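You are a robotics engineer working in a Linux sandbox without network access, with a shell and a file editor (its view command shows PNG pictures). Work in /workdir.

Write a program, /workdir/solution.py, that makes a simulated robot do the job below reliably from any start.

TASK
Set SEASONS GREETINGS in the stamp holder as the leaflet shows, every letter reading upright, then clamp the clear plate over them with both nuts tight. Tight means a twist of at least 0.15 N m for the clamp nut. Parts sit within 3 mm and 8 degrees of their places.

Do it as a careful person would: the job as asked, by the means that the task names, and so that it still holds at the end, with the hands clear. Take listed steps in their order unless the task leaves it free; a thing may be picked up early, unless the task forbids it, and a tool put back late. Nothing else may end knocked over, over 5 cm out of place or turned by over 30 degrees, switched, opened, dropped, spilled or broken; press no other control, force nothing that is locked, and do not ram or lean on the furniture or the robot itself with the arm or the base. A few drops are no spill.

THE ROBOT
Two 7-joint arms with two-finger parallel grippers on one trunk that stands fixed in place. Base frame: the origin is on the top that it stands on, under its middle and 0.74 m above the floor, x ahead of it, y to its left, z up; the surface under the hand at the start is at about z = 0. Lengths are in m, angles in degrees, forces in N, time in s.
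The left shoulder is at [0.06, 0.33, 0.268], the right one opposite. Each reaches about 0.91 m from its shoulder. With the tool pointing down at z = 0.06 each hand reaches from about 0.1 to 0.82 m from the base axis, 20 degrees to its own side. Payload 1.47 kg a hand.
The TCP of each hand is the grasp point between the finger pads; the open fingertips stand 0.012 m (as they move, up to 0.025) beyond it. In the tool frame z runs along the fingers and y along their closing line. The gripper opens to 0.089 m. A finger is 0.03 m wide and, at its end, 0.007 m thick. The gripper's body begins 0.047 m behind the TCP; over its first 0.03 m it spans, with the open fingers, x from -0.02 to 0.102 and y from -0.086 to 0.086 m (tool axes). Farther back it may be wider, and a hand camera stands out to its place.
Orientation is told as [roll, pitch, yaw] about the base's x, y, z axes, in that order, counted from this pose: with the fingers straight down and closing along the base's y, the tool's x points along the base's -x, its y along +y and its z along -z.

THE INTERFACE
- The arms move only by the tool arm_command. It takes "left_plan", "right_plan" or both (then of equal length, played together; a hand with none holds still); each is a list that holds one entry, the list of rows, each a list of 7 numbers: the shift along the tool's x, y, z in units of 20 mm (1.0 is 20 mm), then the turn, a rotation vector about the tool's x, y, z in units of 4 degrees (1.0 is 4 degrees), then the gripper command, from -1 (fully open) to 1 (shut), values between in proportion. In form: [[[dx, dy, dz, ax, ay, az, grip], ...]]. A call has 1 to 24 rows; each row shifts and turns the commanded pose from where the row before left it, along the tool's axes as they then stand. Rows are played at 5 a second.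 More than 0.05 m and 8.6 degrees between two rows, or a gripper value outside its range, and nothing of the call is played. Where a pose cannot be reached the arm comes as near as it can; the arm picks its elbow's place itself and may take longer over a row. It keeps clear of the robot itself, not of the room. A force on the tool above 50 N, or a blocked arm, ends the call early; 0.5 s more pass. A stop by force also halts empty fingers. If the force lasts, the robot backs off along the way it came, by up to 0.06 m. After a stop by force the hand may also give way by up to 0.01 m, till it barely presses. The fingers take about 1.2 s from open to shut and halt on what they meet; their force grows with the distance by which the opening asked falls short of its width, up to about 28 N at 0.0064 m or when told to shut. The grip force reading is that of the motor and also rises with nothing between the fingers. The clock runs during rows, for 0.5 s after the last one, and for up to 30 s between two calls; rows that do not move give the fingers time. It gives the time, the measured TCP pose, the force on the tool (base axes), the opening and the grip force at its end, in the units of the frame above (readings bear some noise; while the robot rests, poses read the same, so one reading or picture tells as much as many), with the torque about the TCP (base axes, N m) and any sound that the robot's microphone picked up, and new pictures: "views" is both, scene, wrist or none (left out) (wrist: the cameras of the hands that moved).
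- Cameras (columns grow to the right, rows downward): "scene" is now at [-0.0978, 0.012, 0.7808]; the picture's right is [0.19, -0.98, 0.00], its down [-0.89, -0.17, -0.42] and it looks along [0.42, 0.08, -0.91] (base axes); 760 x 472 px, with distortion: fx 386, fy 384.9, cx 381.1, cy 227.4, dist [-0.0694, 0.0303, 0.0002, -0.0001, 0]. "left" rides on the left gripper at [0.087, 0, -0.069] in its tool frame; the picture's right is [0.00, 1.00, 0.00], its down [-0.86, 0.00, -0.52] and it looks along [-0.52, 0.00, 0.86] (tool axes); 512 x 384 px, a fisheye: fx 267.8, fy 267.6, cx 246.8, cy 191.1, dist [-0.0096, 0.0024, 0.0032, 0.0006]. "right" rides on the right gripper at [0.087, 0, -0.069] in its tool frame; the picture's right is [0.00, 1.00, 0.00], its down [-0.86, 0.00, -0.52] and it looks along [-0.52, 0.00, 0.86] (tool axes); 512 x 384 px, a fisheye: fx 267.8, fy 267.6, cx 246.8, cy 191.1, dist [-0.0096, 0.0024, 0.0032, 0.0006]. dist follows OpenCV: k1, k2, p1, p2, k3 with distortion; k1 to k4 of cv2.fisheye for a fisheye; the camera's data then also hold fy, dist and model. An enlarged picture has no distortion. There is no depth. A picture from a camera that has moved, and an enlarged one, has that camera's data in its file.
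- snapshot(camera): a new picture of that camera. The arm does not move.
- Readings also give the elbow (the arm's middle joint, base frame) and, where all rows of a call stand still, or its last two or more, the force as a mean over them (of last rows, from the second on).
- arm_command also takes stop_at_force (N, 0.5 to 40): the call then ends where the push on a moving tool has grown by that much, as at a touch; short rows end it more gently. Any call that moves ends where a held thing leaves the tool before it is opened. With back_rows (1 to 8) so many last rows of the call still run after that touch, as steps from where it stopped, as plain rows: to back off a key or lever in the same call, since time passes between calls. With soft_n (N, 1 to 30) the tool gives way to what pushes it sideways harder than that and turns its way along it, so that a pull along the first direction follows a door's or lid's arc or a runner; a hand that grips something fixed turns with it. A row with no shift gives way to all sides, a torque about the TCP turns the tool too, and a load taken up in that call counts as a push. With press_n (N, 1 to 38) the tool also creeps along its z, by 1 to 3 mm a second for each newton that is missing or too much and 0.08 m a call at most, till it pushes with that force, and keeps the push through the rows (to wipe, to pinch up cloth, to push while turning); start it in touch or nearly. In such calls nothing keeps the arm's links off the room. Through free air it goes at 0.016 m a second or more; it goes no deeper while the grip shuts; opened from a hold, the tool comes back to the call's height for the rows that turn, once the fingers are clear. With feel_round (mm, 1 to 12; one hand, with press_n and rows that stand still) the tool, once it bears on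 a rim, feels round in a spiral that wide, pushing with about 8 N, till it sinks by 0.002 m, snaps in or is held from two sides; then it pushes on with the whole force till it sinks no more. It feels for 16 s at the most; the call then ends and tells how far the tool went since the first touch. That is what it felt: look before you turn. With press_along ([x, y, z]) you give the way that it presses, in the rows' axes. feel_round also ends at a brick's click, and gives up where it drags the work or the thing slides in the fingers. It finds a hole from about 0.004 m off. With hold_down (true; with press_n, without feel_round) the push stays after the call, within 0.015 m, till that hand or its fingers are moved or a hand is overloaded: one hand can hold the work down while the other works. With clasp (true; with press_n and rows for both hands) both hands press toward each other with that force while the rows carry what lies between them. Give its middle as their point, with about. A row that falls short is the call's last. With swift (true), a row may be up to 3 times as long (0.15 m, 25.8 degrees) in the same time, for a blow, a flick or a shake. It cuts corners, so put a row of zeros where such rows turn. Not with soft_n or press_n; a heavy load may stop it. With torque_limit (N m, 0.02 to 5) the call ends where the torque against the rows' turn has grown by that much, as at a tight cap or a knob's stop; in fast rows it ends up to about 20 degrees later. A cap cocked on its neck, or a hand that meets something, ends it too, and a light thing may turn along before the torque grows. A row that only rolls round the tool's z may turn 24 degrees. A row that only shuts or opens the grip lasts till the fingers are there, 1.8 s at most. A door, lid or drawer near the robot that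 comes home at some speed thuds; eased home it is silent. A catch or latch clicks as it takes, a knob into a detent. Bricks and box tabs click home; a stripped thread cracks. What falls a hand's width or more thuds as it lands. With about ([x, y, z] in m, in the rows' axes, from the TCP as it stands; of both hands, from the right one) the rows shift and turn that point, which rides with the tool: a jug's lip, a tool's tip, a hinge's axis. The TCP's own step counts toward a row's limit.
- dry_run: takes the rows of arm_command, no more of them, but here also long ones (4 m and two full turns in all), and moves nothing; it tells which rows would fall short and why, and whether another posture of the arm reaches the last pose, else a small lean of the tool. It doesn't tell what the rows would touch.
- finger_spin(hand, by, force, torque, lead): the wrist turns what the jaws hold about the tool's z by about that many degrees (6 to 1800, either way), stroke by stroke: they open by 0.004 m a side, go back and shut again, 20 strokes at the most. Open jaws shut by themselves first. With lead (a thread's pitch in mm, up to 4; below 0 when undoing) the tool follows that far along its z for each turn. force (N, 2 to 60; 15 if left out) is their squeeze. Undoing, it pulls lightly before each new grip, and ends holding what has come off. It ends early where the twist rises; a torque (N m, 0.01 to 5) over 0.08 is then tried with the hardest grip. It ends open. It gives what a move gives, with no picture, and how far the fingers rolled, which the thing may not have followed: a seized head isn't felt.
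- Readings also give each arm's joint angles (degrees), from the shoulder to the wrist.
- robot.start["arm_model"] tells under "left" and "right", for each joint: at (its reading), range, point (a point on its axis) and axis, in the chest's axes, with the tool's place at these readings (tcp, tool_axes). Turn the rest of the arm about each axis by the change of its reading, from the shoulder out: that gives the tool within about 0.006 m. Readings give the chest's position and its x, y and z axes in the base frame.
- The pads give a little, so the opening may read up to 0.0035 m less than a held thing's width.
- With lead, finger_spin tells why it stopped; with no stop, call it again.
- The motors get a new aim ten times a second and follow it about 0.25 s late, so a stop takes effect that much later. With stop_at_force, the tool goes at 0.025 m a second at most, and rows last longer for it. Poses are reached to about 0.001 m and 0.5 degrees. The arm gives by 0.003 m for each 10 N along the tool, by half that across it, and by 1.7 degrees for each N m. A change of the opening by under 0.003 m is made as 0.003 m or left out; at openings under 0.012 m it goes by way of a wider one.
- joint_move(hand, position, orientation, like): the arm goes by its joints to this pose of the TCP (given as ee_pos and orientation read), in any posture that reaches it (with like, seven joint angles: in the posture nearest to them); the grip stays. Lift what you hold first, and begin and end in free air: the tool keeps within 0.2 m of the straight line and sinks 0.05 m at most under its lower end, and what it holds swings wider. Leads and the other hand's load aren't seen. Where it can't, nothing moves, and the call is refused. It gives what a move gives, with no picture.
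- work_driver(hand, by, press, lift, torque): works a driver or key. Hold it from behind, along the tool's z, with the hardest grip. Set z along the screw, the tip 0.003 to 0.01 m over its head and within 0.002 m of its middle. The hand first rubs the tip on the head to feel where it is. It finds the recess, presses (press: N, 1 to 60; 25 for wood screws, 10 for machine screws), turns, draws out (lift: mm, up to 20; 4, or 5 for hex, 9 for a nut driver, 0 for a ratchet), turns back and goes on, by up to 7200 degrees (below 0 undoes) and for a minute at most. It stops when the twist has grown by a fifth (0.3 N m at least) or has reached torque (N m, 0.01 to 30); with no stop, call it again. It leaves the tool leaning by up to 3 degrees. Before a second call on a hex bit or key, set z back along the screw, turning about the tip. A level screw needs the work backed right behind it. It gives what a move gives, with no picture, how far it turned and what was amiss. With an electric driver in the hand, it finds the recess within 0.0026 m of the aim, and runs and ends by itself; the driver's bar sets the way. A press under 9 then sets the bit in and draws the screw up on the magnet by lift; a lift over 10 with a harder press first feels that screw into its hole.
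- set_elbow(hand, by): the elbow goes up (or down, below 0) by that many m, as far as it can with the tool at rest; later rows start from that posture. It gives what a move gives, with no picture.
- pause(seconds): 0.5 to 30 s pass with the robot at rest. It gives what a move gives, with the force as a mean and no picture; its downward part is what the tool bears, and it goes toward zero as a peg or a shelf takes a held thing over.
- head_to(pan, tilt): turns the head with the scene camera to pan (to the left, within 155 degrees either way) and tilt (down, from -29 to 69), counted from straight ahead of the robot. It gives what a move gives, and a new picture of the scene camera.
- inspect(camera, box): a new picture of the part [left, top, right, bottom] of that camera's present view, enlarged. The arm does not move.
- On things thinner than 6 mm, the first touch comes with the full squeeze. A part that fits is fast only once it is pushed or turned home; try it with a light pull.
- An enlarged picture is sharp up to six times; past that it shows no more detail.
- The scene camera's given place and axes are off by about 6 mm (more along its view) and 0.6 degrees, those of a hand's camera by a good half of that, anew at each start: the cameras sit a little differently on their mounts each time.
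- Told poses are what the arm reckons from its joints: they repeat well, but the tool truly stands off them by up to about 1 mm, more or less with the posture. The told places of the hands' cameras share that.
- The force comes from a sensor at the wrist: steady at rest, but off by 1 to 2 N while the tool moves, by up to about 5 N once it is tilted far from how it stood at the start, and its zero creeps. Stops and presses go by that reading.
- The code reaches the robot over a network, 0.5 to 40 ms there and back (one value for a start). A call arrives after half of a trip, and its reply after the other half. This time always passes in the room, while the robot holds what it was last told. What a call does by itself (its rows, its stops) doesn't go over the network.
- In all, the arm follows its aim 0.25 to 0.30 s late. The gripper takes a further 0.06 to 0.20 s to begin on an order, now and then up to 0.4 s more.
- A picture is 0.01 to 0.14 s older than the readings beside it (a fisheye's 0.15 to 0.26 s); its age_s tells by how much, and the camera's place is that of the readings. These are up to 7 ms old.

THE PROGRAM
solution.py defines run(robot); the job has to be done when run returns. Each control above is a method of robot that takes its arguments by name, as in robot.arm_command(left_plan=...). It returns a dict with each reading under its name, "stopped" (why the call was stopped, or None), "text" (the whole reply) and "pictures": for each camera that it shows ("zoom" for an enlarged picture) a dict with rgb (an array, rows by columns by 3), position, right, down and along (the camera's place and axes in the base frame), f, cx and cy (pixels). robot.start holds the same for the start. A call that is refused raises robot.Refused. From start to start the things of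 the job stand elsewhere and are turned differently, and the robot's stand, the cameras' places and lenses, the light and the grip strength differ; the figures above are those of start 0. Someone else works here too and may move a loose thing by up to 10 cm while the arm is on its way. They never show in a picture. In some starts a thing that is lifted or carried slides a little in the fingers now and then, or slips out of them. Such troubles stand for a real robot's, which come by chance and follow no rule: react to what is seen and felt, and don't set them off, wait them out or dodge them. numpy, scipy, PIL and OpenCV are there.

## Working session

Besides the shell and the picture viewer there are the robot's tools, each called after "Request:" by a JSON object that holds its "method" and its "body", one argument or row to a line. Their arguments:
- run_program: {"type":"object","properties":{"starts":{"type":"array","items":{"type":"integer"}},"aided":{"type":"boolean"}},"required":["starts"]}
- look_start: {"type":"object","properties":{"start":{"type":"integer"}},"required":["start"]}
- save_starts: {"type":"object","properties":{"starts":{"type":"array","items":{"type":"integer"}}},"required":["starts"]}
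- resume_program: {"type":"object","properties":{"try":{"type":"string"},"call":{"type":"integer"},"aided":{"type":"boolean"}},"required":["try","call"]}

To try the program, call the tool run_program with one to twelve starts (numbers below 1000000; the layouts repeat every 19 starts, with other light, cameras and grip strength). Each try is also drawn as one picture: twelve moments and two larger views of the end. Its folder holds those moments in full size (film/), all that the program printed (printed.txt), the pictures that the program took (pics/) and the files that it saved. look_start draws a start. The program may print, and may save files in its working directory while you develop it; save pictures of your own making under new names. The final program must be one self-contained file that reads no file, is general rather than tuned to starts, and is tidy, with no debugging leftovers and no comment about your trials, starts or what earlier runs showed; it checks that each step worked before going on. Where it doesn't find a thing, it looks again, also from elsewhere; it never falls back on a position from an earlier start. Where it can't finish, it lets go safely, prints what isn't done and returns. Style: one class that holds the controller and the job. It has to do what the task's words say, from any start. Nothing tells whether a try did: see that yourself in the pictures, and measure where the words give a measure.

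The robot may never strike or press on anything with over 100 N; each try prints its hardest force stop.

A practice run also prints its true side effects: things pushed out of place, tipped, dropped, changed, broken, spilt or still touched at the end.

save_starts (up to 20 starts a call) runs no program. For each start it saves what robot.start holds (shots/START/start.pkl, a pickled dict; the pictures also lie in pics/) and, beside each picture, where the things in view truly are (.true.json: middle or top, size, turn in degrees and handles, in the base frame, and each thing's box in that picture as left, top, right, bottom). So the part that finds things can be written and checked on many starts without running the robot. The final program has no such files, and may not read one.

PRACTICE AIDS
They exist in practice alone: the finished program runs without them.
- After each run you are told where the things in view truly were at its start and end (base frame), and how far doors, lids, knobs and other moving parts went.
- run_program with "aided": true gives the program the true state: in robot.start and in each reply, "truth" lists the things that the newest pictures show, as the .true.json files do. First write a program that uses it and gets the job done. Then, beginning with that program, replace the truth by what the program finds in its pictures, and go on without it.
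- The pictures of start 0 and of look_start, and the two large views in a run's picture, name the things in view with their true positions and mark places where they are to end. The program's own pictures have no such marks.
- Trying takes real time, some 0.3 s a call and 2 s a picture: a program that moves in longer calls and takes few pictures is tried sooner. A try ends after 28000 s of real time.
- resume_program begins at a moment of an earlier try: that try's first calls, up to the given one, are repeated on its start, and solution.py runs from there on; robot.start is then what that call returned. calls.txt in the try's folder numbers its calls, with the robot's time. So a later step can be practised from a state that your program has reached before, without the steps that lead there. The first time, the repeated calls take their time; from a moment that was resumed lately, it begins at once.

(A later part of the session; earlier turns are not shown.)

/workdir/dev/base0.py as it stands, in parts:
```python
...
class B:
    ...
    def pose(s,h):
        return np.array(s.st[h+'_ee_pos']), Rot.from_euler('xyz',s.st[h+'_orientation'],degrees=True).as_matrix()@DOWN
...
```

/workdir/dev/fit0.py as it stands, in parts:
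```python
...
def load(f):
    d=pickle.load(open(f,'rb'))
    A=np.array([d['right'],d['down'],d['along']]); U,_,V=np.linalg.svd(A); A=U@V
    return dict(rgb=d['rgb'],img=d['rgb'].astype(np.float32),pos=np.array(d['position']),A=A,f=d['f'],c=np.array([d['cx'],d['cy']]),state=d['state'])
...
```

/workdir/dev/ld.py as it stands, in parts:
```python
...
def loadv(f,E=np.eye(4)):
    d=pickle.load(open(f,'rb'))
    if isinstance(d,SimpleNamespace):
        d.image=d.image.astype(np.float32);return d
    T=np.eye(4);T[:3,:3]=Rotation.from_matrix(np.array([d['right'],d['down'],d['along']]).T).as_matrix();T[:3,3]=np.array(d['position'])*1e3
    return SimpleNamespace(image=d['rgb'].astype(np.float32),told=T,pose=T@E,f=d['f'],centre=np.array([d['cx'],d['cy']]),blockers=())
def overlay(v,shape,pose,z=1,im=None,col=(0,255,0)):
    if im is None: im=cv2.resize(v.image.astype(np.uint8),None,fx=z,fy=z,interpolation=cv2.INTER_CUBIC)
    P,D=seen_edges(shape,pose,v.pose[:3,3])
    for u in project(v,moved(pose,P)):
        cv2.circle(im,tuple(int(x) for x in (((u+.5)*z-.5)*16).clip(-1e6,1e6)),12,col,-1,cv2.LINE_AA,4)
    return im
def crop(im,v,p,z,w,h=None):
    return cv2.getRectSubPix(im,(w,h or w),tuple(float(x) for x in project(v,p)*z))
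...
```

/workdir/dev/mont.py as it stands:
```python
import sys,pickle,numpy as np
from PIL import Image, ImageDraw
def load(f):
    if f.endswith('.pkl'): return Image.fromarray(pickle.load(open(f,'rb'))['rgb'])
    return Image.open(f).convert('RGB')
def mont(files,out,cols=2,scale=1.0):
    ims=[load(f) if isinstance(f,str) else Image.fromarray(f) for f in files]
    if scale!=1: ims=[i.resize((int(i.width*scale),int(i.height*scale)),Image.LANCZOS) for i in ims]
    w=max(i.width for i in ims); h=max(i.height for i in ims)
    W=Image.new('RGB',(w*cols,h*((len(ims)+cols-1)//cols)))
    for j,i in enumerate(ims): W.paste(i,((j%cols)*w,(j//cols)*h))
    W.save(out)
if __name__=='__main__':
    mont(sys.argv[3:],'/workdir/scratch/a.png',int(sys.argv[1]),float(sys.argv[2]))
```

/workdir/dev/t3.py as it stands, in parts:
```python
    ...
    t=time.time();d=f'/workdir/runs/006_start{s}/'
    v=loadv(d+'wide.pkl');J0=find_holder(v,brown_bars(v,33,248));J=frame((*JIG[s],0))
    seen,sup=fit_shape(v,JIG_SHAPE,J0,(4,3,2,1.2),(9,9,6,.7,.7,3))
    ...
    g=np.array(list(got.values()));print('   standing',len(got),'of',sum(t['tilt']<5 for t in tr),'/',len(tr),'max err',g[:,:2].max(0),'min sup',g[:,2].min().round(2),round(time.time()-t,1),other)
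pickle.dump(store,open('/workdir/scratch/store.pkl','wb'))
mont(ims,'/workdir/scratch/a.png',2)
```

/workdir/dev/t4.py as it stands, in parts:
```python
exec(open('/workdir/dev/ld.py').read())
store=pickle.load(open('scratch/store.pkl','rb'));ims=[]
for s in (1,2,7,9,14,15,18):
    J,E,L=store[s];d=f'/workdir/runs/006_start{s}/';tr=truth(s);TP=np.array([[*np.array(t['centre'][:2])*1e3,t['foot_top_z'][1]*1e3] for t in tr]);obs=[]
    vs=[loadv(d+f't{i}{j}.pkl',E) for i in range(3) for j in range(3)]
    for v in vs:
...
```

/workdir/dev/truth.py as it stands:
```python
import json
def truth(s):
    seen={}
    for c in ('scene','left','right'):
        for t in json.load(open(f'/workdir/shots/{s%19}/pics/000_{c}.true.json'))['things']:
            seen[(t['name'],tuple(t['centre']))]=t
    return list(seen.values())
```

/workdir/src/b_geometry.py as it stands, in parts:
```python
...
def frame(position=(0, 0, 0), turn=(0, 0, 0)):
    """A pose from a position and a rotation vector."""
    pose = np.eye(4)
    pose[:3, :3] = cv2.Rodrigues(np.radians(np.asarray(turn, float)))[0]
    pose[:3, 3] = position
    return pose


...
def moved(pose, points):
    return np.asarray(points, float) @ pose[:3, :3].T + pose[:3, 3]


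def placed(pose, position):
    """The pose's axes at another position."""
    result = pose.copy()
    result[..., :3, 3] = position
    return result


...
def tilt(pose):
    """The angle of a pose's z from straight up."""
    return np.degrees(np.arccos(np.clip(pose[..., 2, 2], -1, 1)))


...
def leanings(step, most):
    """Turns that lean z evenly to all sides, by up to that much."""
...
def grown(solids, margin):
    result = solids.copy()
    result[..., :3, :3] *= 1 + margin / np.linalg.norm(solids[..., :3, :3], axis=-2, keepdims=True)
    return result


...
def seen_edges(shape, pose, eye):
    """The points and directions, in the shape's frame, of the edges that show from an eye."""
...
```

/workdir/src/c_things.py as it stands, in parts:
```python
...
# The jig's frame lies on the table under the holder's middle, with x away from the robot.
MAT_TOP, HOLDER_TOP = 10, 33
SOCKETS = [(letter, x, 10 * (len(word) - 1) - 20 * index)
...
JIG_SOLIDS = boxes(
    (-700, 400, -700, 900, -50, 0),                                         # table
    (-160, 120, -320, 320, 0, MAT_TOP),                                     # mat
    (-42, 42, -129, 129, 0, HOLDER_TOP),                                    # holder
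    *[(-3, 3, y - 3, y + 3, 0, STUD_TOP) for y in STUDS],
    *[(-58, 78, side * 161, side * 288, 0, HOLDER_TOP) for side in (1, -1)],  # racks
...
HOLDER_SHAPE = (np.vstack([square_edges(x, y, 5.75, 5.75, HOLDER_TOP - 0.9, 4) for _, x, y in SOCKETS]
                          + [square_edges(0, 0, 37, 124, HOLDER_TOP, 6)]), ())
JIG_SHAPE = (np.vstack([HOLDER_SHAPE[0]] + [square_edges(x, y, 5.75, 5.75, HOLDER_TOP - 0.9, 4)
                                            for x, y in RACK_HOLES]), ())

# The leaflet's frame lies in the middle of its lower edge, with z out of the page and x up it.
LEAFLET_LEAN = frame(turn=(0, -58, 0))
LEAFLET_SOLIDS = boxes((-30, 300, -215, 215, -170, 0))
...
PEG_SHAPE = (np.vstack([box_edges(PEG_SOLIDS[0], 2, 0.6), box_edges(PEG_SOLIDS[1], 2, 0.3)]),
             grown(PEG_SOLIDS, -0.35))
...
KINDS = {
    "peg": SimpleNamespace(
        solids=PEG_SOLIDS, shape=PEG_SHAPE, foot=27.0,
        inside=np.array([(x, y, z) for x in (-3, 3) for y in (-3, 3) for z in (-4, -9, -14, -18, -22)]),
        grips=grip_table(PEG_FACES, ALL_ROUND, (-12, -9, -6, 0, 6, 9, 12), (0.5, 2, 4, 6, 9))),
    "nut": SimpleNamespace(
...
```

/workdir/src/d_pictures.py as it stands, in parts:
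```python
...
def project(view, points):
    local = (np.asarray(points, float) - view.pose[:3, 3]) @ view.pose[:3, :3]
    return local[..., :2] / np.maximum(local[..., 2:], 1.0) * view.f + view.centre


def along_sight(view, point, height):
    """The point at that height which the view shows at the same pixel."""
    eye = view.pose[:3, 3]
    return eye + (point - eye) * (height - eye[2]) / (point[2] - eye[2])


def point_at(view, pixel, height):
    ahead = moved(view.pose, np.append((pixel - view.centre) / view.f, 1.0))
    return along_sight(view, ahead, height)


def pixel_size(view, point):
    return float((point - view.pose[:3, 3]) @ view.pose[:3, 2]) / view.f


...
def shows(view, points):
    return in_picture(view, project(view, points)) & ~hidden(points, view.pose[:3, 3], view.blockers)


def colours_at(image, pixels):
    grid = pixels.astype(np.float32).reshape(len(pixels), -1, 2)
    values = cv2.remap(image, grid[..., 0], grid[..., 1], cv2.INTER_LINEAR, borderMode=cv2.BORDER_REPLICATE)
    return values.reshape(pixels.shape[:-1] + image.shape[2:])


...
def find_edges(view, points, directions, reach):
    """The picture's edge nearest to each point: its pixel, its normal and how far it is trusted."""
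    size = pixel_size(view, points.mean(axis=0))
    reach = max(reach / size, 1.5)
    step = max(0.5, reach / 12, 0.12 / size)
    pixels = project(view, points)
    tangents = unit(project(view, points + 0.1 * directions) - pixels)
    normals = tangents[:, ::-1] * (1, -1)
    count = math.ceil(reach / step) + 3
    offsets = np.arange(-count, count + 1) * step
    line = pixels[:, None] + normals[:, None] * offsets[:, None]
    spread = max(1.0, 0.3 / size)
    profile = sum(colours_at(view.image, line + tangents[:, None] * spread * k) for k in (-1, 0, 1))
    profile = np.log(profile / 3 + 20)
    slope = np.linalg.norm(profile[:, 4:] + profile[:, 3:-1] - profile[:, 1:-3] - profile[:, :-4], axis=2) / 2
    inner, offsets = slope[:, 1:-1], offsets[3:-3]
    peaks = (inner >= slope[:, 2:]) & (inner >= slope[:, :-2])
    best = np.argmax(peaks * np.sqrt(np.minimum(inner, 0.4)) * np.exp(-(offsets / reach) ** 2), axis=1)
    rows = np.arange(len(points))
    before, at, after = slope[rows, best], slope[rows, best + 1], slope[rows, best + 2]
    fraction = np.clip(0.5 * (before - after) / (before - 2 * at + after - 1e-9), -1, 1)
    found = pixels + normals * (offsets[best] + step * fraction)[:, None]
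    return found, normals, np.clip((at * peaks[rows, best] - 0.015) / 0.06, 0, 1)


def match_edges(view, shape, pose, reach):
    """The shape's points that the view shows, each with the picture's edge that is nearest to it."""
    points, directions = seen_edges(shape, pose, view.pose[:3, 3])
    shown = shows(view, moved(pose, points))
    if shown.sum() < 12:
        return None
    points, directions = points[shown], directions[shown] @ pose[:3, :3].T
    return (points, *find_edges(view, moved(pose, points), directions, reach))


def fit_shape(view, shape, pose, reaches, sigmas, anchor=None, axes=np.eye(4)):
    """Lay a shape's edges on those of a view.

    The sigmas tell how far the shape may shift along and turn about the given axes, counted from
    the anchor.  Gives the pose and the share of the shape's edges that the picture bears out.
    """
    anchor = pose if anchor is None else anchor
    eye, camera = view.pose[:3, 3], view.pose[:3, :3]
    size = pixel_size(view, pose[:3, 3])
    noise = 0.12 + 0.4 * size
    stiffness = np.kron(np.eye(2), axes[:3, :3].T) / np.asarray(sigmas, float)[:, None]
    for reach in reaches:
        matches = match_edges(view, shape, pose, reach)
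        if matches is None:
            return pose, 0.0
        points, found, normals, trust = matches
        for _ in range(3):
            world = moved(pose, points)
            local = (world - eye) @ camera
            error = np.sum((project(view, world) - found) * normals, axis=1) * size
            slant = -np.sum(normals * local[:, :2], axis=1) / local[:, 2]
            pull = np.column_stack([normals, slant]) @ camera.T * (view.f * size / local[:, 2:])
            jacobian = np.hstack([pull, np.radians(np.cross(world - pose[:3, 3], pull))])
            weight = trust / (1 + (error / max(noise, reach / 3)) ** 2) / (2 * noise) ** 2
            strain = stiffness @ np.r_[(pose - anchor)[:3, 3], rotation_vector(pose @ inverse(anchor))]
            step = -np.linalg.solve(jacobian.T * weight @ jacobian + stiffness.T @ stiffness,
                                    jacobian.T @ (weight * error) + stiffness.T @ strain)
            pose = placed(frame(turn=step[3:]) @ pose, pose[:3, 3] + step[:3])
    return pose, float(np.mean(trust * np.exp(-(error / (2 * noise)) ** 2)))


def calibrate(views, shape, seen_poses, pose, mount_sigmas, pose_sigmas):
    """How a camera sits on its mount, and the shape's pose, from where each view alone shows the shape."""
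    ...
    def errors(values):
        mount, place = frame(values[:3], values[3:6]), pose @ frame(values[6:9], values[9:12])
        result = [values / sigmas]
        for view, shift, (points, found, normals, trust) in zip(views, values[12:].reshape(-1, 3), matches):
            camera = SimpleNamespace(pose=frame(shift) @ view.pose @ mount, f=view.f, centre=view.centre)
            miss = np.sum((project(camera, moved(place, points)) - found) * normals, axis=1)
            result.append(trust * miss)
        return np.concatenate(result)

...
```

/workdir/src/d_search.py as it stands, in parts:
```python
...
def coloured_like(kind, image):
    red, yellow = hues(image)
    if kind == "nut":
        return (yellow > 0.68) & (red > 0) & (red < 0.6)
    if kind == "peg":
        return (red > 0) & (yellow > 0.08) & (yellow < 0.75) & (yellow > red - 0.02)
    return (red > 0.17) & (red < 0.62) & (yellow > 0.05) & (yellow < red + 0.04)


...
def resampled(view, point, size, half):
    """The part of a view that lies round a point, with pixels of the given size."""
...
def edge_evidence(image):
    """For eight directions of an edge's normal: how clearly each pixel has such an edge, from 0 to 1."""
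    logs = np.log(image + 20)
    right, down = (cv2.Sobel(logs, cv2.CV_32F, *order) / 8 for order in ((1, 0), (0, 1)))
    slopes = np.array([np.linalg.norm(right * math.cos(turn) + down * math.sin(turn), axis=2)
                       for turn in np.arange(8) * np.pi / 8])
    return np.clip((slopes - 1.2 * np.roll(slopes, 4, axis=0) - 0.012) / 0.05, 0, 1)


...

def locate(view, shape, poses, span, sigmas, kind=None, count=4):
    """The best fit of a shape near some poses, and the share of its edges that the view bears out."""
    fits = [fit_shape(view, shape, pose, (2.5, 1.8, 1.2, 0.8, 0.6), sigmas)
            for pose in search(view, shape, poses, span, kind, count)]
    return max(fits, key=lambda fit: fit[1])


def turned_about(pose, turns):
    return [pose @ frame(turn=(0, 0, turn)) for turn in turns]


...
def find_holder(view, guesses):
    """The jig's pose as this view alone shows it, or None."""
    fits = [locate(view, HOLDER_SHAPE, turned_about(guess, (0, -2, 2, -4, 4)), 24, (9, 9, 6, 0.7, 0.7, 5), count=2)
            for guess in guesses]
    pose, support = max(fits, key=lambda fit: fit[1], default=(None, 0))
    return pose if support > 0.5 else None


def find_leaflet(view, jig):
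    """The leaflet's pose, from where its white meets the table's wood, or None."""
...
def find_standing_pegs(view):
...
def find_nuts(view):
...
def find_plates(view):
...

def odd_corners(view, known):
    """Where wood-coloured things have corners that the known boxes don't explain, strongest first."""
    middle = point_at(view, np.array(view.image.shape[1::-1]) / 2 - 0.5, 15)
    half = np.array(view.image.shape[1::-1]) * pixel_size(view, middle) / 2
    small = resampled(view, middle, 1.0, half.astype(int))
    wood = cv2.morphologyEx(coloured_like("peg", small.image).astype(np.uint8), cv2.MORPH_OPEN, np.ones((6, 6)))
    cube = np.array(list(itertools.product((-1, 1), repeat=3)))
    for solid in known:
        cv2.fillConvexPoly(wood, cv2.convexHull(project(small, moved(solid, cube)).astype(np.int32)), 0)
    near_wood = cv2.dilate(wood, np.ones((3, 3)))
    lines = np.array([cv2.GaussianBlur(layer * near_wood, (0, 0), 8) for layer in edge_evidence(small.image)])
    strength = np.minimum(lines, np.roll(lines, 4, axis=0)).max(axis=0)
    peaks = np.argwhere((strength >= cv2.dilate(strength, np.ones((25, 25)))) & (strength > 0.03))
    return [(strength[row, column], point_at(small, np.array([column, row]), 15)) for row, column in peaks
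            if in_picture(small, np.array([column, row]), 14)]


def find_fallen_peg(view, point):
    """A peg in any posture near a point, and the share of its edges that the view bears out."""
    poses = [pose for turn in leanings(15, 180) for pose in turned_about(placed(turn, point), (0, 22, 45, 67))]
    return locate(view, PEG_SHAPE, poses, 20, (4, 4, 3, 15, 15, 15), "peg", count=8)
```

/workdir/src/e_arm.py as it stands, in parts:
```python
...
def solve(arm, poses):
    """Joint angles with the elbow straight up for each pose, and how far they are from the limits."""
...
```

View /workdir/scratch/a.png

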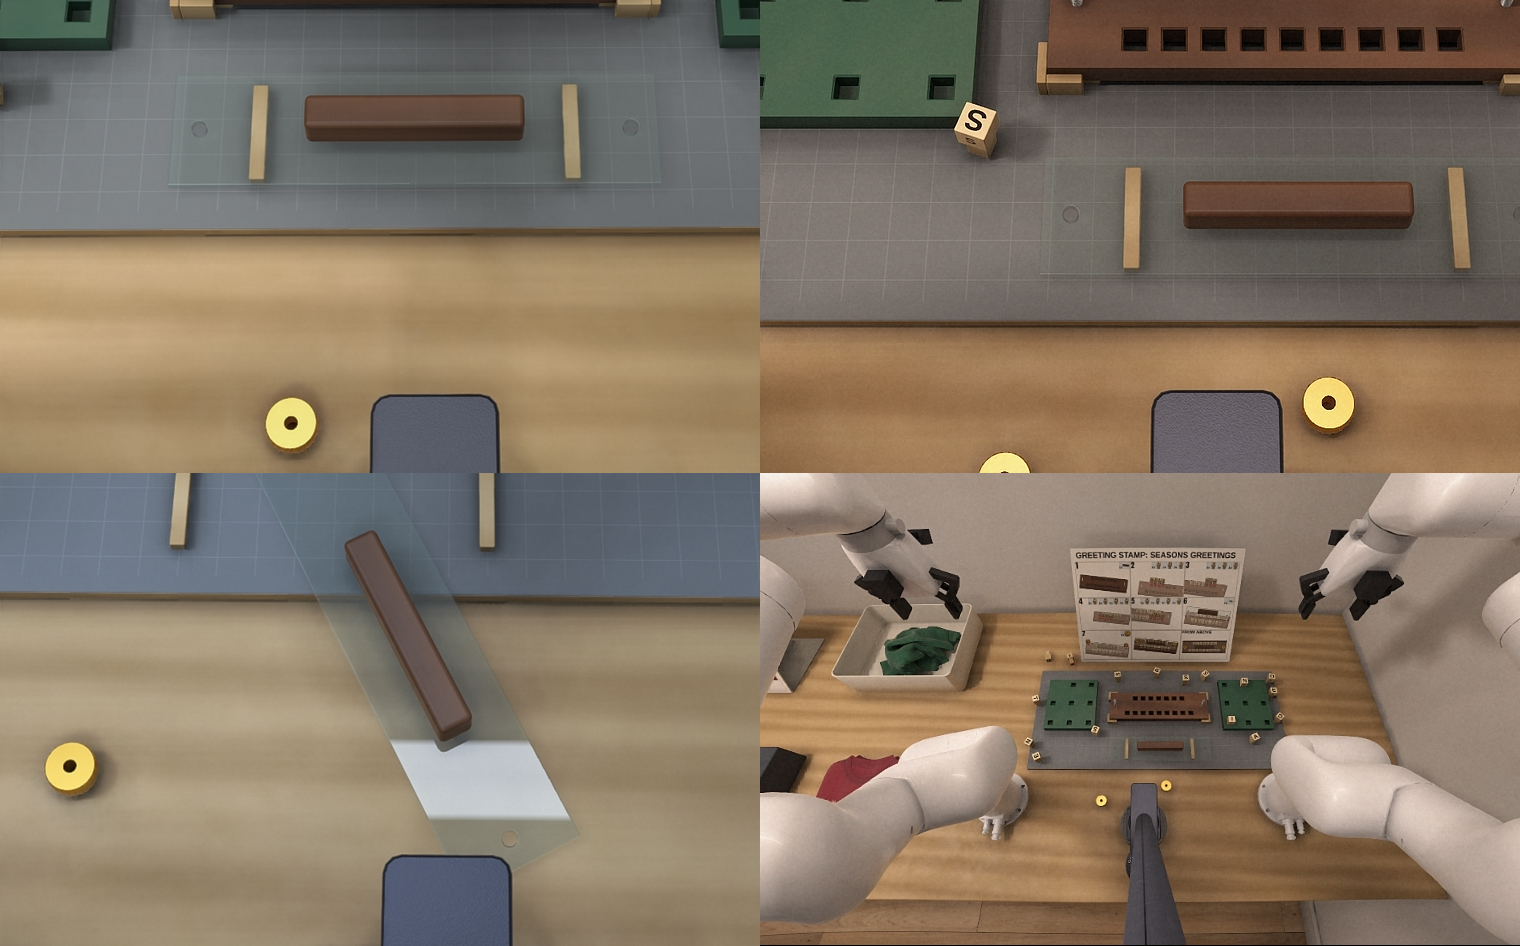

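```bash
cd /workdir; python3 - <<'E'
import re
s=open('src/c_things.py').read()
a=s.index("JIG_SHAPE =");b=s.index("# The leaflet's frame")
s=s[:a]+"\n"+s[b:]
s=s.replace("MAT_TOP, HOLDER_TOP = 10, 33","MAT_TOP, HOLDER_TOP = 10, 32.3")
open('src/c_things.py','w').write(s)
s=open('src/d_search.py').read()
s=s.replace("return (yellow > 0.68) & (red > 0) & (red < 0.6)","return (yellow - red > 0.36) & (red > -0.06) & (red < 0.6)")
open('src/d_search.py','w').write(s)
E
cat > dev/t5.py <<'E'
exec(open('/workdir/dev/ld.py').read())
store=pickle.load(open('scratch/store.pkl','rb'));ims=[]
for s in map(int,sys.argv[1:]):
    J,E,L=store[s];d=f'/workdir/runs/006_start{s}/';tr=truth(s);TP=np.array([np.array(t['centre'])*1e3 for t in tr])
    v=loadv(d+'t11.pkl');seen=find_holder(v,[J]);E,_=calibrate([v],HOLDER_SHAPE,[seen],J,(5,5,8,.6,.6,.6),(.01,)*6)
    v=loadv(d+'wide.pkl',E);L=find_leaflet(v,J);store[s]=(J,E,L)
    vs=[loadv(d+f't{i}{j}.pkl',E) for i in range(3) for j in range(3)];parts=[];errs=[]
    for v in vs:
        v.blockers=grown(np.vstack([J@JIG_SOLIDS[[2,5,6]],L@LEAFLET_SOLIDS]),-2.5)
        parts+=[(sup,p) for sup,p in find_standing_pegs(v)+find_nuts(v)+find_plates(v) if sup>.55]
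    for sup,p in parts:
        if p.kind=='peg':
            dd=np.linalg.norm(TP[:,:2]-p.pose[:2,3],axis=1)
            if TP[dd.argmin(),2]<30: errs.append(dd.min())
    print(s,'max err',round(max(errs),1),[(p.kind,round(sup,2),p.pose[:3,3].round().tolist()[:2],round(tilt(p.pose))) for sup,p in parts if p.kind!='peg'])
    known=np.vstack([grown(p.pose@KINDS[p.kind].solids[:1 if p.kind=='plate' else 3],4) for sup,p in parts]+[grown(J@JIG_SOLIDS[[2,7,8]],3)])
    t=time.time();cands=sorted([(st,k,p) for k,v in enumerate(vs) for st,p in odd_corners(v,known) if shows(v,p[None])[0]],key=lambda c:-c[0]);t=time.time()-t
    F=[t_ for t_ in tr if t_['tilt']>5];FP=np.array([np.array(t_['centre'])*1e3 for t_ in F]);print('   truth',[(t_['centre'],t_['tilt']) for t_ in F],len(cands),round(t,1))
    done=[]
    for st,k,p in cands:
        if any(np.linalg.norm(p-q)<15 for q in done): continue
        done.append(p)
        if len(done)>7: break
        t=time.time();T,sup=find_fallen_peg(vs[k],p);c=moved(T,(0,0,-9.5));dd=np.linalg.norm(FP-along_sight(vs[k],c,12),axis=1).min()
        print('    %.3f'%st,p[:2].round(),'sup %.2f tilt %d err %.0f t %.1f'%(sup,tilt(T),dd,time.time()-t))
        if sup>.45 or dd<20:
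            im=crop(overlay(vs[k],PEG_SHAPE,T,2),vs[k],c,2,190);cv2.putText(im,'%d %.2f'%(s,sup),(3,15),0,.5,(0,0,255),2);ims.append(im)
pickle.dump(store,open('/workdir/scratch/store.pkl','wb'))
mont(ims,'/workdir/scratch/a.png',8)
E
python3 dev/t5.py 1 2 5 7 8 9 14 15 17 18
```

```text
1 max err 0.8 [('nut', 0.85, [185.0, 120.0], 4), ('nut', 0.87, [161.0, -4.0], 3), ('plate', 0.87, [282.0, 60.0], 1), ('plate', 0.74, [283.0, 60.0], 2), ('plate', 0.96, [569.0, -88.0], 0)]
   truth [([0.563, -0.183, 0.008], 90), ([0.549, 0.364, 0.008], 90)] 36 0.3
    0.236 [529. 363.] sup 0.87 tilt 88 err 6 t 0.5
    0.220 [556. 347.] sup 0.91 tilt 90 err 5 t 0.5
    0.203 [ 531. -148.] sup 0.63 tilt 103 err 70 t 0.5
    0.203 [ 567. -187.] sup 0.88 tilt 92 err 6 t 0.5
    0.185 [ 541. -172.] sup 0.78 tilt 88 err 6 t 0.6
    0.184 [ 230. -257.] sup 0.55 tilt 153 err 348 t 0.6
    0.146 [ 125. -306.] sup 0.40 tilt 85 err 476 t 0.6
2 max err 0.6 [('nut', 0.65, [216.0, -202.0], 20), ('nut', 0.91, [170.0, -120.0], 7), ('nut', 0.91, [170.0, -120.0], 7), ('plate', 0.85, [185.0, 94.0], 1), ('plate', 0.91, [562.0, -123.0], 0)]
   truth [([0.523, 0.088, 0.008], 90), ([0.463, 0.265, 0.018], 90)] 49 0.3
    0.219 [450. 481.] sup 0.62 tilt 46 err 211 t 0.5
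    0.203 [471. 269.] sup 0.87 tilt 85 err 8 t 0.5
    0.192 [ 229. -356.] sup 0.64 tilt 47 err 522 t 0.5
    0.190 [ 328. -365.] sup 0.69 tilt 103 err 481 t 0.5
    0.182 [ 529. -194.] sup 0.60 tilt 137 err 265 t 0.5
    0.153 [515.  69.] sup 0.74 tilt 102 err 5 t 0.5
    0.136 [103. 312.] sup 0.56 tilt 26 err 359 t 0.5
5 max err 0.6 [('nut', 0.86, [242.0, -61.0], 3), ('nut', 0.84, [193.0, -24.0], 7), ('plate', 0.86, [133.0, 141.0], 5), ('nut', 0.8, [243.0, -61.0], 7), ('plate', 0.93, [519.0, -66.0], 0)]
   truth [([0.503, -0.243, 0.018], 180)] 44 0.3
    0.318 [165.  72.] sup 0.51 tilt 98 err 482 t 0.3
    0.236 [ 494. -240.] sup 0.85 tilt 179 err 7 t 0.4
    0.215 [ 482. -145.] sup 0.56 tilt 118 err 130 t 0.4
    0.204 [ 247. -264.] sup 0.56 tilt 144 err 239 t 0.3
    0.201 [131.  59.] sup 0.58 tilt 175 err 483 t 0.4
    0.192 [130.  81.] sup 0.57 tilt 64 err 510 t 0.3
    0.159 [ 181. -257.] sup 0.57 tilt 149 err 306 t 0.5
7 max err 0.6 [('nut', 0.86, [170.0, -254.0], 24), ('nut', 0.91, [82.0, 68.0], 1), ('plate', 0.82, [232.0, 10.0], 1), ('plate', 0.73, [231.0, 10.0], 1), ('plate', 0.94, [512.0, -109.0], 0)]
   truth [([0.475, -0.022, 0.019], 51)] 50 0.3
    0.245 [484. -26.] sup 0.95 tilt 50 err 9 t 0.4
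    0.216 [399. 528.] sup 0.50 tilt 41 err 552 t 0.4
    0.197 [ 177. -305.] sup 0.58 tilt 87 err 406 t 0.4
    0.161 [ 479. -198.] sup 0.68 tilt 71 err 150 t 0.5
    0.144 [ 379. -317.] sup 0.68 tilt 162 err 289 t 0.6
    0.137 [ 206. -320.] sup 0.65 tilt 46 err 379 t 0.5
    0.128 [113. 308.] sup 0.49 tilt 119 err 488 t 0.3
8 max err 0.7 [('nut', 0.89, [239.0, -139.0], 4), ('nut', 0.91, [239.0, -139.0], 4), ('plate', 0.77, [202.0, 152.0], 3), ('nut', 0.89, [239.0, -139.0], 4), ('nut', 0.84, [298.0, 340.0], 3), ('plate', 0.84, [572.0, -56.0], 0)]
   truth [([0.527, 0.136, 0.016], 60), ([0.377, 0.433, 0.008], 90)] 44 0.3
    0.282 [524. 130.] sup 0.87 tilt 45 err 7 t 0.4
    0.213 [ 541. -138.] sup 0.62 tilt 127 err 299 t 0.3
    0.210 [ 230. -256.] sup 0.52 tilt 115 err 481 t 0.3
    0.202 [374. 436.] sup 0.91 tilt 88 err 5 t 0.3
    0.188 [163.  64.] sup 0.44 tilt 86 err 383 t 0.4
    0.184 [130.  62.] sup 0.36 tilt 106 err 385 t 0.4
    0.184 [164.  85.] sup 0.43 tilt 102 err 387 t 0.5
9 max err 0.7 [('nut', 0.92, [158.0, 52.0], 2), ('plate', 0.79, [282.0, 60.0], 3), ('nut', 0.87, [282.0, 319.0], 2), ('plate', 0.63, [282.0, 60.0], 4), ('nut', 0.87, [282.0, 319.0], 2), ('plate', 0.56, [568.0, 58.0], 0), ('plate', 0.73, [560.0, -65.0], 0)]
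   truth [([0.473, -0.295, 0.008], 90), ([0.547, -0.206, 0.008], 90), ([0.304, -0.312, 0.008], 90)] 36 0.3
    0.216 [ 291. -322.] sup 0.92 tilt 89 err 4 t 0.4
    0.208 [ 527. -216.] sup 0.92 tilt 88 err 5 t 0.3
    0.200 [ 545. -201.] sup 0.93 tilt 88 err 5 t 0.3
    0.198 [ 464. -273.] sup 0.78 tilt 35 err 9 t 0.4
    0.196 [ 463. -312.] sup 0.91 tilt 89 err 5 t 0.3
    0.187 [ 230. -256.] sup 0.52 tilt 154 err 112 t 0.3
    0.156 [ 310. -294.] sup 0.74 tilt 30 err 8 t 0.3
14 max err 0.5 [('nut', 0.93, [89.0, -53.0], 3), ('plate', 0.78, [183.0, -40.0], 2), ('plate', 0.89, [475.0, -23.0], 0), ('plate', 0.61, [470.0, -162.0], 2), ('plate', 0.59, [476.0, -41.0], 0)]
   truth [([0.463, 0.271, 0.008], 90), ([0.448, 0.204, 0.008], 90)] 65 0.3
    0.272 [444. 262.] sup 0.93 tilt 86 err 5 t 0.3
    0.256 [452. 206.] sup 0.83 tilt 87 err 5 t 0.3
    0.239 [431. 196.] sup 0.84 tilt 87 err 5 t 0.4
    0.209 [352. 479.] sup 0.65 tilt 119 err 228 t 0.4
    0.200 [ 440. -238.] sup 0.68 tilt 34 err 430 t 0.3
    0.198 [445. 170.] sup 0.74 tilt 32 err 48 t 0.3
    0.193 [ 625. -292.] sup 0.00 tilt 14 err 511 t 0.3
15 max err 0.3 [('nut', 0.91, [240.0, -146.0], 3), ('nut', 0.88, [244.0, -77.0], 3), ('plate', 0.86, [213.0, 60.0], 3), ('nut', 0.88, [239.0, -146.0], 3), ('nut', 0.9, [244.0, -77.0], 2), ('plate', 0.56, [564.0, -47.0], 0), ('plate', 0.59, [542.0, 213.0], 1)]
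   truth [([0.271, 0.437, 0.018], 180), ([0.525, 0.004, 0.02], 54)] 45 0.2
    0.268 [525.   0.] sup 0.91 tilt 55 err 10 t 0.3
    0.255 [263. 424.] sup 0.88 tilt 179 err 7 t 0.4
    0.243 [ 536. -125.] sup 0.48 tilt 122 err 107 t 0.4
    0.201 [ 230. -256.] sup 0.57 tilt 116 err 390 t 0.4
    0.159 [121.  61.] sup 0.50 tilt 105 err 384 t 0.4
    0.155 [544. 148.] sup 0.58 tilt 131 err 163 t 0.3
    0.144 [536. 283.] sup 0.56 tilt 102 err 250 t 0.4
17 max err 0.3 [('nut', 0.89, [242.0, -119.0], 2), ('plate', 0.76, [184.0, 69.0], 3), ('nut', 0.91, [219.0, 302.0], 24), ('nut', 0.93, [242.0, -119.0], 3), ('nut', 0.87, [242.0, -119.0], 2), ('plate', 0.96, [572.0, -112.0], 0)]
   truth [([0.602, 0.241, 0.008], 90)] 39 0.3
    0.272 [578. 232.] sup 0.82 tilt 85 err 6 t 0.3
    0.211 [ 230. -256.] sup 0.53 tilt 112 err 612 t 0.4
    0.174 [540. 208.] sup 0.48 tilt 48 err 53 t 0.4
    0.166 [220. 276.] sup 0.57 tilt 30 err 382 t 0.3
    0.160 [ 297. -266.] sup 0.72 tilt 75 err 571 t 0.3
    0.150 [ 617. -482.] sup 0.46 tilt 90 err 738 t 0.3
    0.145 [140.  75.] sup 0.52 tilt 62 err 477 t 0.4
18 max err 0.6 [('nut', 0.85, [137.0, 182.0], 3), ('plate', 0.76, [204.0, 19.0], 3), ('nut', 0.85, [137.0, 182.0], 3), ('nut', 0.87, [293.0, -199.0], 4)]
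   truth [([0.526, -0.136, 0.016], 45), ([0.528, -0.167, 0.008], 90)] 36 0.3
    0.252 [ 521. -148.] sup 0.92 tilt 46 err 5 t 0.4
    0.153 [ 229. -257.] sup 0.44 tilt 126 err 317 t 0.4
    0.129 [ 126. -303.] sup 0.43 tilt 49 err 436 t 0.3
    0.106 [538. 272.] sup 0.60 tilt 136 err 384 t 0.4
    0.090 [149.  22.] sup 0.56 tilt 15 err 396 t 0.3
    0.089 [93. 22.] sup 0.48 tilt 16 err 441 t 0.4
    0.087 [210. 326.] sup 0.55 tilt 112 err 567 t 0.3
```

View /workdir/scratch/a.png

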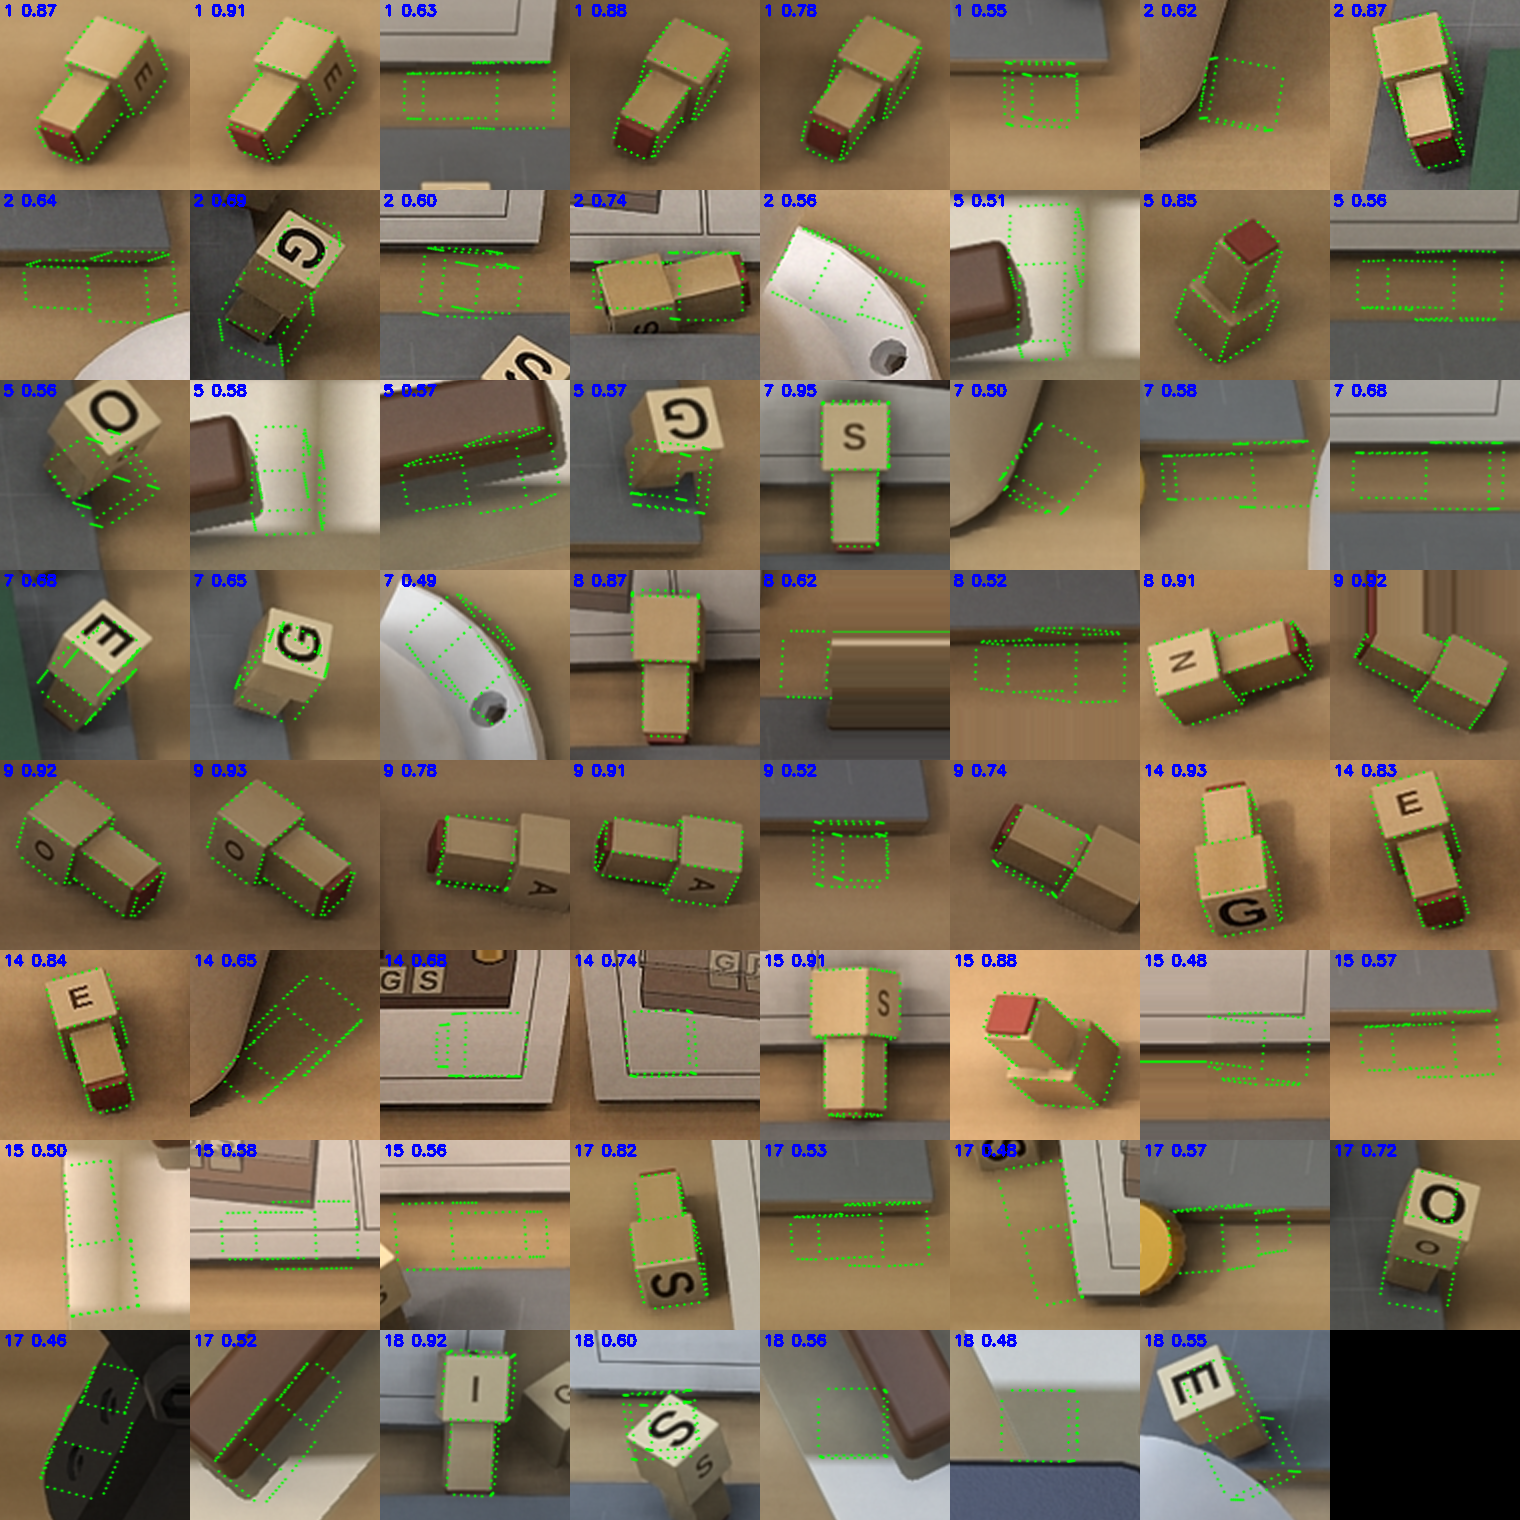

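```bash
cd /workdir; python3 - <<'E'
s=open('src/d_pictures.py').read()
s=s.replace('''    """The shape's points that the view shows, each with the picture's edge that is nearest to it."""
    points, directions = seen_edges(shape, pose, view.pose[:3, 3])
    shown = shows(view, moved(pose, points))
    if shown.sum() < 12:
        return None
    points, directions = points[shown], directions[shown] @ pose[:3, :3].T
    return (points, *find_edges(view, moved(pose, points), directions, reach))
''','''    """The share of a shape that the view shows, those points, and the picture's edges nearest to them."""
    points, directions = seen_edges(shape, pose, view.pose[:3, 3])
    shown = shows(view, moved(pose, points))
    if shown.sum() < 12:
        return None
    points, directions = points[shown], directions[shown] @ pose[:3, :3].T
    return (shown.mean(), points, *find_edges(view, moved(pose, points), directions, reach))
''')
s=s.replace("points, found, normals, trust = matches\n","share, points, found, normals, trust = matches\n")
s=s.replace('''    return pose, float(np.mean(trust * np.exp(-(error / (2 * noise)) ** 2)))
''','''    borne = trust * np.exp(-(error / (2 * noise)) ** 2)
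    weakest = np.linalg.eigvals(np.linalg.solve(normals.T @ normals + 1e-3 * np.eye(2),
                                                normals.T * borne @ normals)).real.min()
    return pose, float(weakest * min(1, 0.25 + share))
''')
s=s.replace("the anchor.  Gives the pose and the share of the shape's edges that the picture bears out.","the anchor.  Gives the pose and its support: the share of the shape's edges that the picture bears\n    out, in the direction where that share is least.")
s=s.replace("for view, shift, (points, found, normals, trust) in","for view, shift, (_, points, found, normals, trust) in")
s=s.replace("profile[:, 1:-3] - profile[:, :-4], axis=2) / 2\n","profile[:, 1:-3] - profile[:, :-4], axis=2) / 2\n    slope = np.nan_to_num(slope)\n")
s=s.replace('''def colours_at(''','''def without(view, solids):
    """The view with what these boxes cover painted out."""
    image = view.image.copy()
    cube = np.array(list(itertools.product((-1, 1), repeat=3)))
    for solid in solids:
        outline = cv2.convexHull(np.clip(project(view, moved(solid, cube)), -1e4, 1e4).astype(np.int32))
        cv2.fillConvexPoly(image, outline, (np.nan,) * 3)
    return SimpleNamespace(**{**vars(view), "image": image, "blockers": np.vstack([view.blockers, solids])})


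def colours_at(''')
open('src/d_pictures.py','w').write(s)
s=open('src/d_search.py').read()
s=s.replace("return np.clip((slopes - 1.2 * np.roll(slopes, 4, axis=0) - 0.012) / 0.05, 0, 1)","return np.nan_to_num(np.clip((slopes - 1.2 * np.roll(slopes, 4, axis=0) - 0.012) / 0.05, 0, 1))")
s=s.replace('''def locate(view, shape, poses, span, sigmas, kind=None, count=4):
    """The best fit of a shape near some poses, and the share of its edges that the view bears out."""
    fits = [fit_shape(view, shape, pose, (2.5, 1.8, 1.2, 0.8, 0.6), sigmas)
''','''def locate(view, shape, poses, span, sigmas, kind=None, count=4, **prior):
    """The best fit of a shape near some poses, and its support."""
    fits = [fit_shape(view, shape, pose, (2.5, 1.8, 1.2, 0.8, 0.6), sigmas, **prior)
''')
a=s.index("def odd_corners");b=s.index("    near_wood")
s=s[:a]+'''def wooden_corners(view):
    """Where wood-coloured things have corners, each with its strength."""
    middle = point_at(view, np.array(view.image.shape[1::-1]) / 2 - 0.5, 15)
    half = np.array(view.image.shape[1::-1]) * pixel_size(view, middle) / 2
    small = resampled(view, middle, 1.0, half.astype(int))
    wood = cv2.morphologyEx(coloured_like("peg", small.image).astype(np.uint8), cv2.MORPH_OPEN, np.ones((6, 6)))
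'''+s[b:]
s=s.replace('''def find_fallen_peg(view, point):
    """A peg in any posture near a point, and the share of its edges that the view bears out."""
    poses = [pose for turn in leanings(15, 180) for pose in turned_about(placed(turn, point), (0, 22, 45, 67))]
    return locate(view, PEG_SHAPE, poses, 20, (4, 4, 3, 15, 15, 15), "peg", count=8)
''','''def find_fallen_peg(view, point):
    """A peg in any posture near a point, and its support."""
    middle = frame((0, 0, 9))
    poses = [pose @ middle for turn in leanings(12, 180)
             for pose in turned_about(placed(turn, point), range(0, 90, 18))]
    return locate(view, PEG_SHAPE, poses, 20, (4, 4, 3, 15, 15, 15), "peg", count=12)
''')
open('src/d_search.py','w').write(s)
s=open('dev/ld.py').read().replace("blockers=())","blockers=np.zeros((0,4,4)))");open('dev/ld.py','w').write(s)
E
cat > dev/t5.py <<'E'
exec(open('/workdir/dev/ld.py').read())
store=pickle.load(open('scratch/store.pkl','rb'));ims=[]
for s in map(int,sys.argv[1:]):
    J,E,L=store[s];d=f'/workdir/runs/006_start{s}/';tr=truth(s);TP=np.array([np.array(t['centre'])*1e3 for t in tr])
    vs=[loadv(d+f't{i}{j}.pkl',E) for i in range(3) for j in range(3)];parts=[];errs=[]
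    for v in vs:
        v.blockers=grown(np.vstack([J@JIG_SOLIDS[[1,2,5,6]],L@LEAFLET_SOLIDS]),-1.5)
        parts+=[(sup,p) for sup,p in find_standing_pegs(v)+find_nuts(v)+find_plates(v) if sup>.45]
    print(s,'pegs',sorted(round(a,2) for a,p in parts if p.kind=='peg')[:3],[(p.kind,round(sup,2),round(tilt(p.pose))) for sup,p in parts if p.kind!='peg'])
    known=np.vstack([grown(p.pose@KINDS[p.kind].solids[:1 if p.kind=='plate' else 3],1) for sup,p in parts]+[grown(J@JIG_SOLIDS[[2,7,8]],1)])
    vs=[without(v,known) for v in vs]
    F=[t_ for t_ in tr if t_['tilt']>5];FP=np.array([np.array(t_['centre'])*1e3 for t_ in F]);done=[];n=0;out=[]
    for it in range(9):
        cands=sorted([(st,k,p) for k,v in enumerate(vs) for st,p in wooden_corners(v) if not any(k==k2 and np.linalg.norm(p-q)<10 for k2,q in done)],key=lambda c:-c[0])
        st,k,p=cands[0];done.append((k,p))
        t=time.time();T,sup=find_fallen_peg(vs[k],p);c=moved(T,(0,0,-9.5));dd=np.linalg.norm(FP-along_sight(vs[k],c,12),axis=1).min()
        out.append('%.2f%s'%(sup,'*%d'%tilt(T) if dd<15 else ''))
        if sup>.5 or dd<20:
            v=loadv(d+f't{k//3}{k%3}.pkl',E);im=crop(overlay(v,PEG_SHAPE,T,1.5),v,c,1.5,150);cv2.putText(im,'%d %.2f'%(s,sup),(3,15),0,.5,(0,0,255),2);ims.append(im)
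        if sup>.72: vs=[without(v,grown(T@PEG_SOLIDS,1)) for v in vs]
    print('   ',[t_['tilt'] for t_ in F],*out,round(time.time()-t,1))
mont(ims,'/workdir/scratch/a.png',10)
E
python3 dev/t5.py 1 2 5 7 8 9 14 15 17 18
```

```text
1 pegs [0.74, 0.76, 0.76] [('nut', 0.82, 2), ('nut', 0.84, 3), ('plate', 0.55, 1), ('plate', 0.66, 2)]
    [90, 90] 0.00 0.00 0.00 0.00 0.84*93 0.00 0.00 0.00 0.11 0.9
2 pegs [0.86, 0.87, 0.88] [('nut', 0.58, 20), ('nut', 0.91, 7), ('nut', 0.89, 7), ('plate', 0.81, 1)]
    [90, 90] 0.00 0.00 0.00 0.00 0.00 0.00 0.00 0.00 0.54 1.1
5 pegs [0.57, 0.61, 0.75] [('nut', 0.9, 2), ('nut', 0.87, 3), ('plate', 0.84, 5), ('nut', 0.9, 2)]
    [180] 0.35 0.00 0.00 0.00 0.00 0.00 0.00 0.00 0.00 0.8
7 pegs [0.61, 0.71, 0.72] [('nut', 0.82, 24), ('nut', 0.9, 1), ('plate', 0.72, 1), ('plate', 0.61, 1)]
    [51] 0.00 0.00 0.00 0.00 0.00 0.00 0.00 0.00 0.82*45 1.0
8 pegs [0.65, 0.67, 0.8] [('nut', 0.87, 2), ('nut', 0.92, 2), ('plate', 0.75, 3), ('nut', 0.87, 2), ('nut', 0.92, 1)]
    [60, 90] 0.83*62 0.00 0.00 0.00 0.00 0.00 0.00 0.00 0.00 0.8
9 pegs [0.69, 0.87, 0.87] [('nut', 0.91, 2), ('plate', 0.69, 3), ('nut', 0.93, 1), ('plate', 0.61, 4), ('nut', 0.94, 1)]
    [90, 90, 90] 0.00 0.00 0.00 0.00 0.00 0.90*89 0.00 0.00 0.90*88 1.0
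14 pegs [0.78, 0.78, 0.86] [('nut', 0.91, 3), ('plate', 0.68, 2), ('plate', 0.45, 1)]
    [90, 90] 0.00 0.00 0.90*85 0.00 0.00 0.00 0.00 0.00 0.85*90 1.1
15 pegs [0.82, 0.85, 0.85] [('nut', 0.91, 2), ('nut', 0.85, 2), ('plate', 0.84, 3), ('nut', 0.91, 2), ('nut', 0.93, 3)]
    [180, 54] 0.88*55 0.00 0.00 0.00 0.82*179 0.00 0.00 0.00 0.39 1.0
17 pegs [0.84, 0.86, 0.86] [('nut', 0.9, 2), ('plate', 0.73, 3), ('nut', 0.9, 24), ('nut', 0.94, 2), ('nut', 0.95, 3)]
    [90] 0.00 0.82*90 0.00 0.00 0.00 0.00 0.00 0.00 0.00 1.0
18 pegs [0.77, 0.78, 0.79] [('nut', 0.84, 3), ('plate', 0.7, 3), ('nut', 0.84, 3), ('nut', 0.92, 2)]
    [45, 90] 0.87*46 0.00 0.00 0.62*73 0.00 0.00 0.15 0.00 0.19 0.9
```

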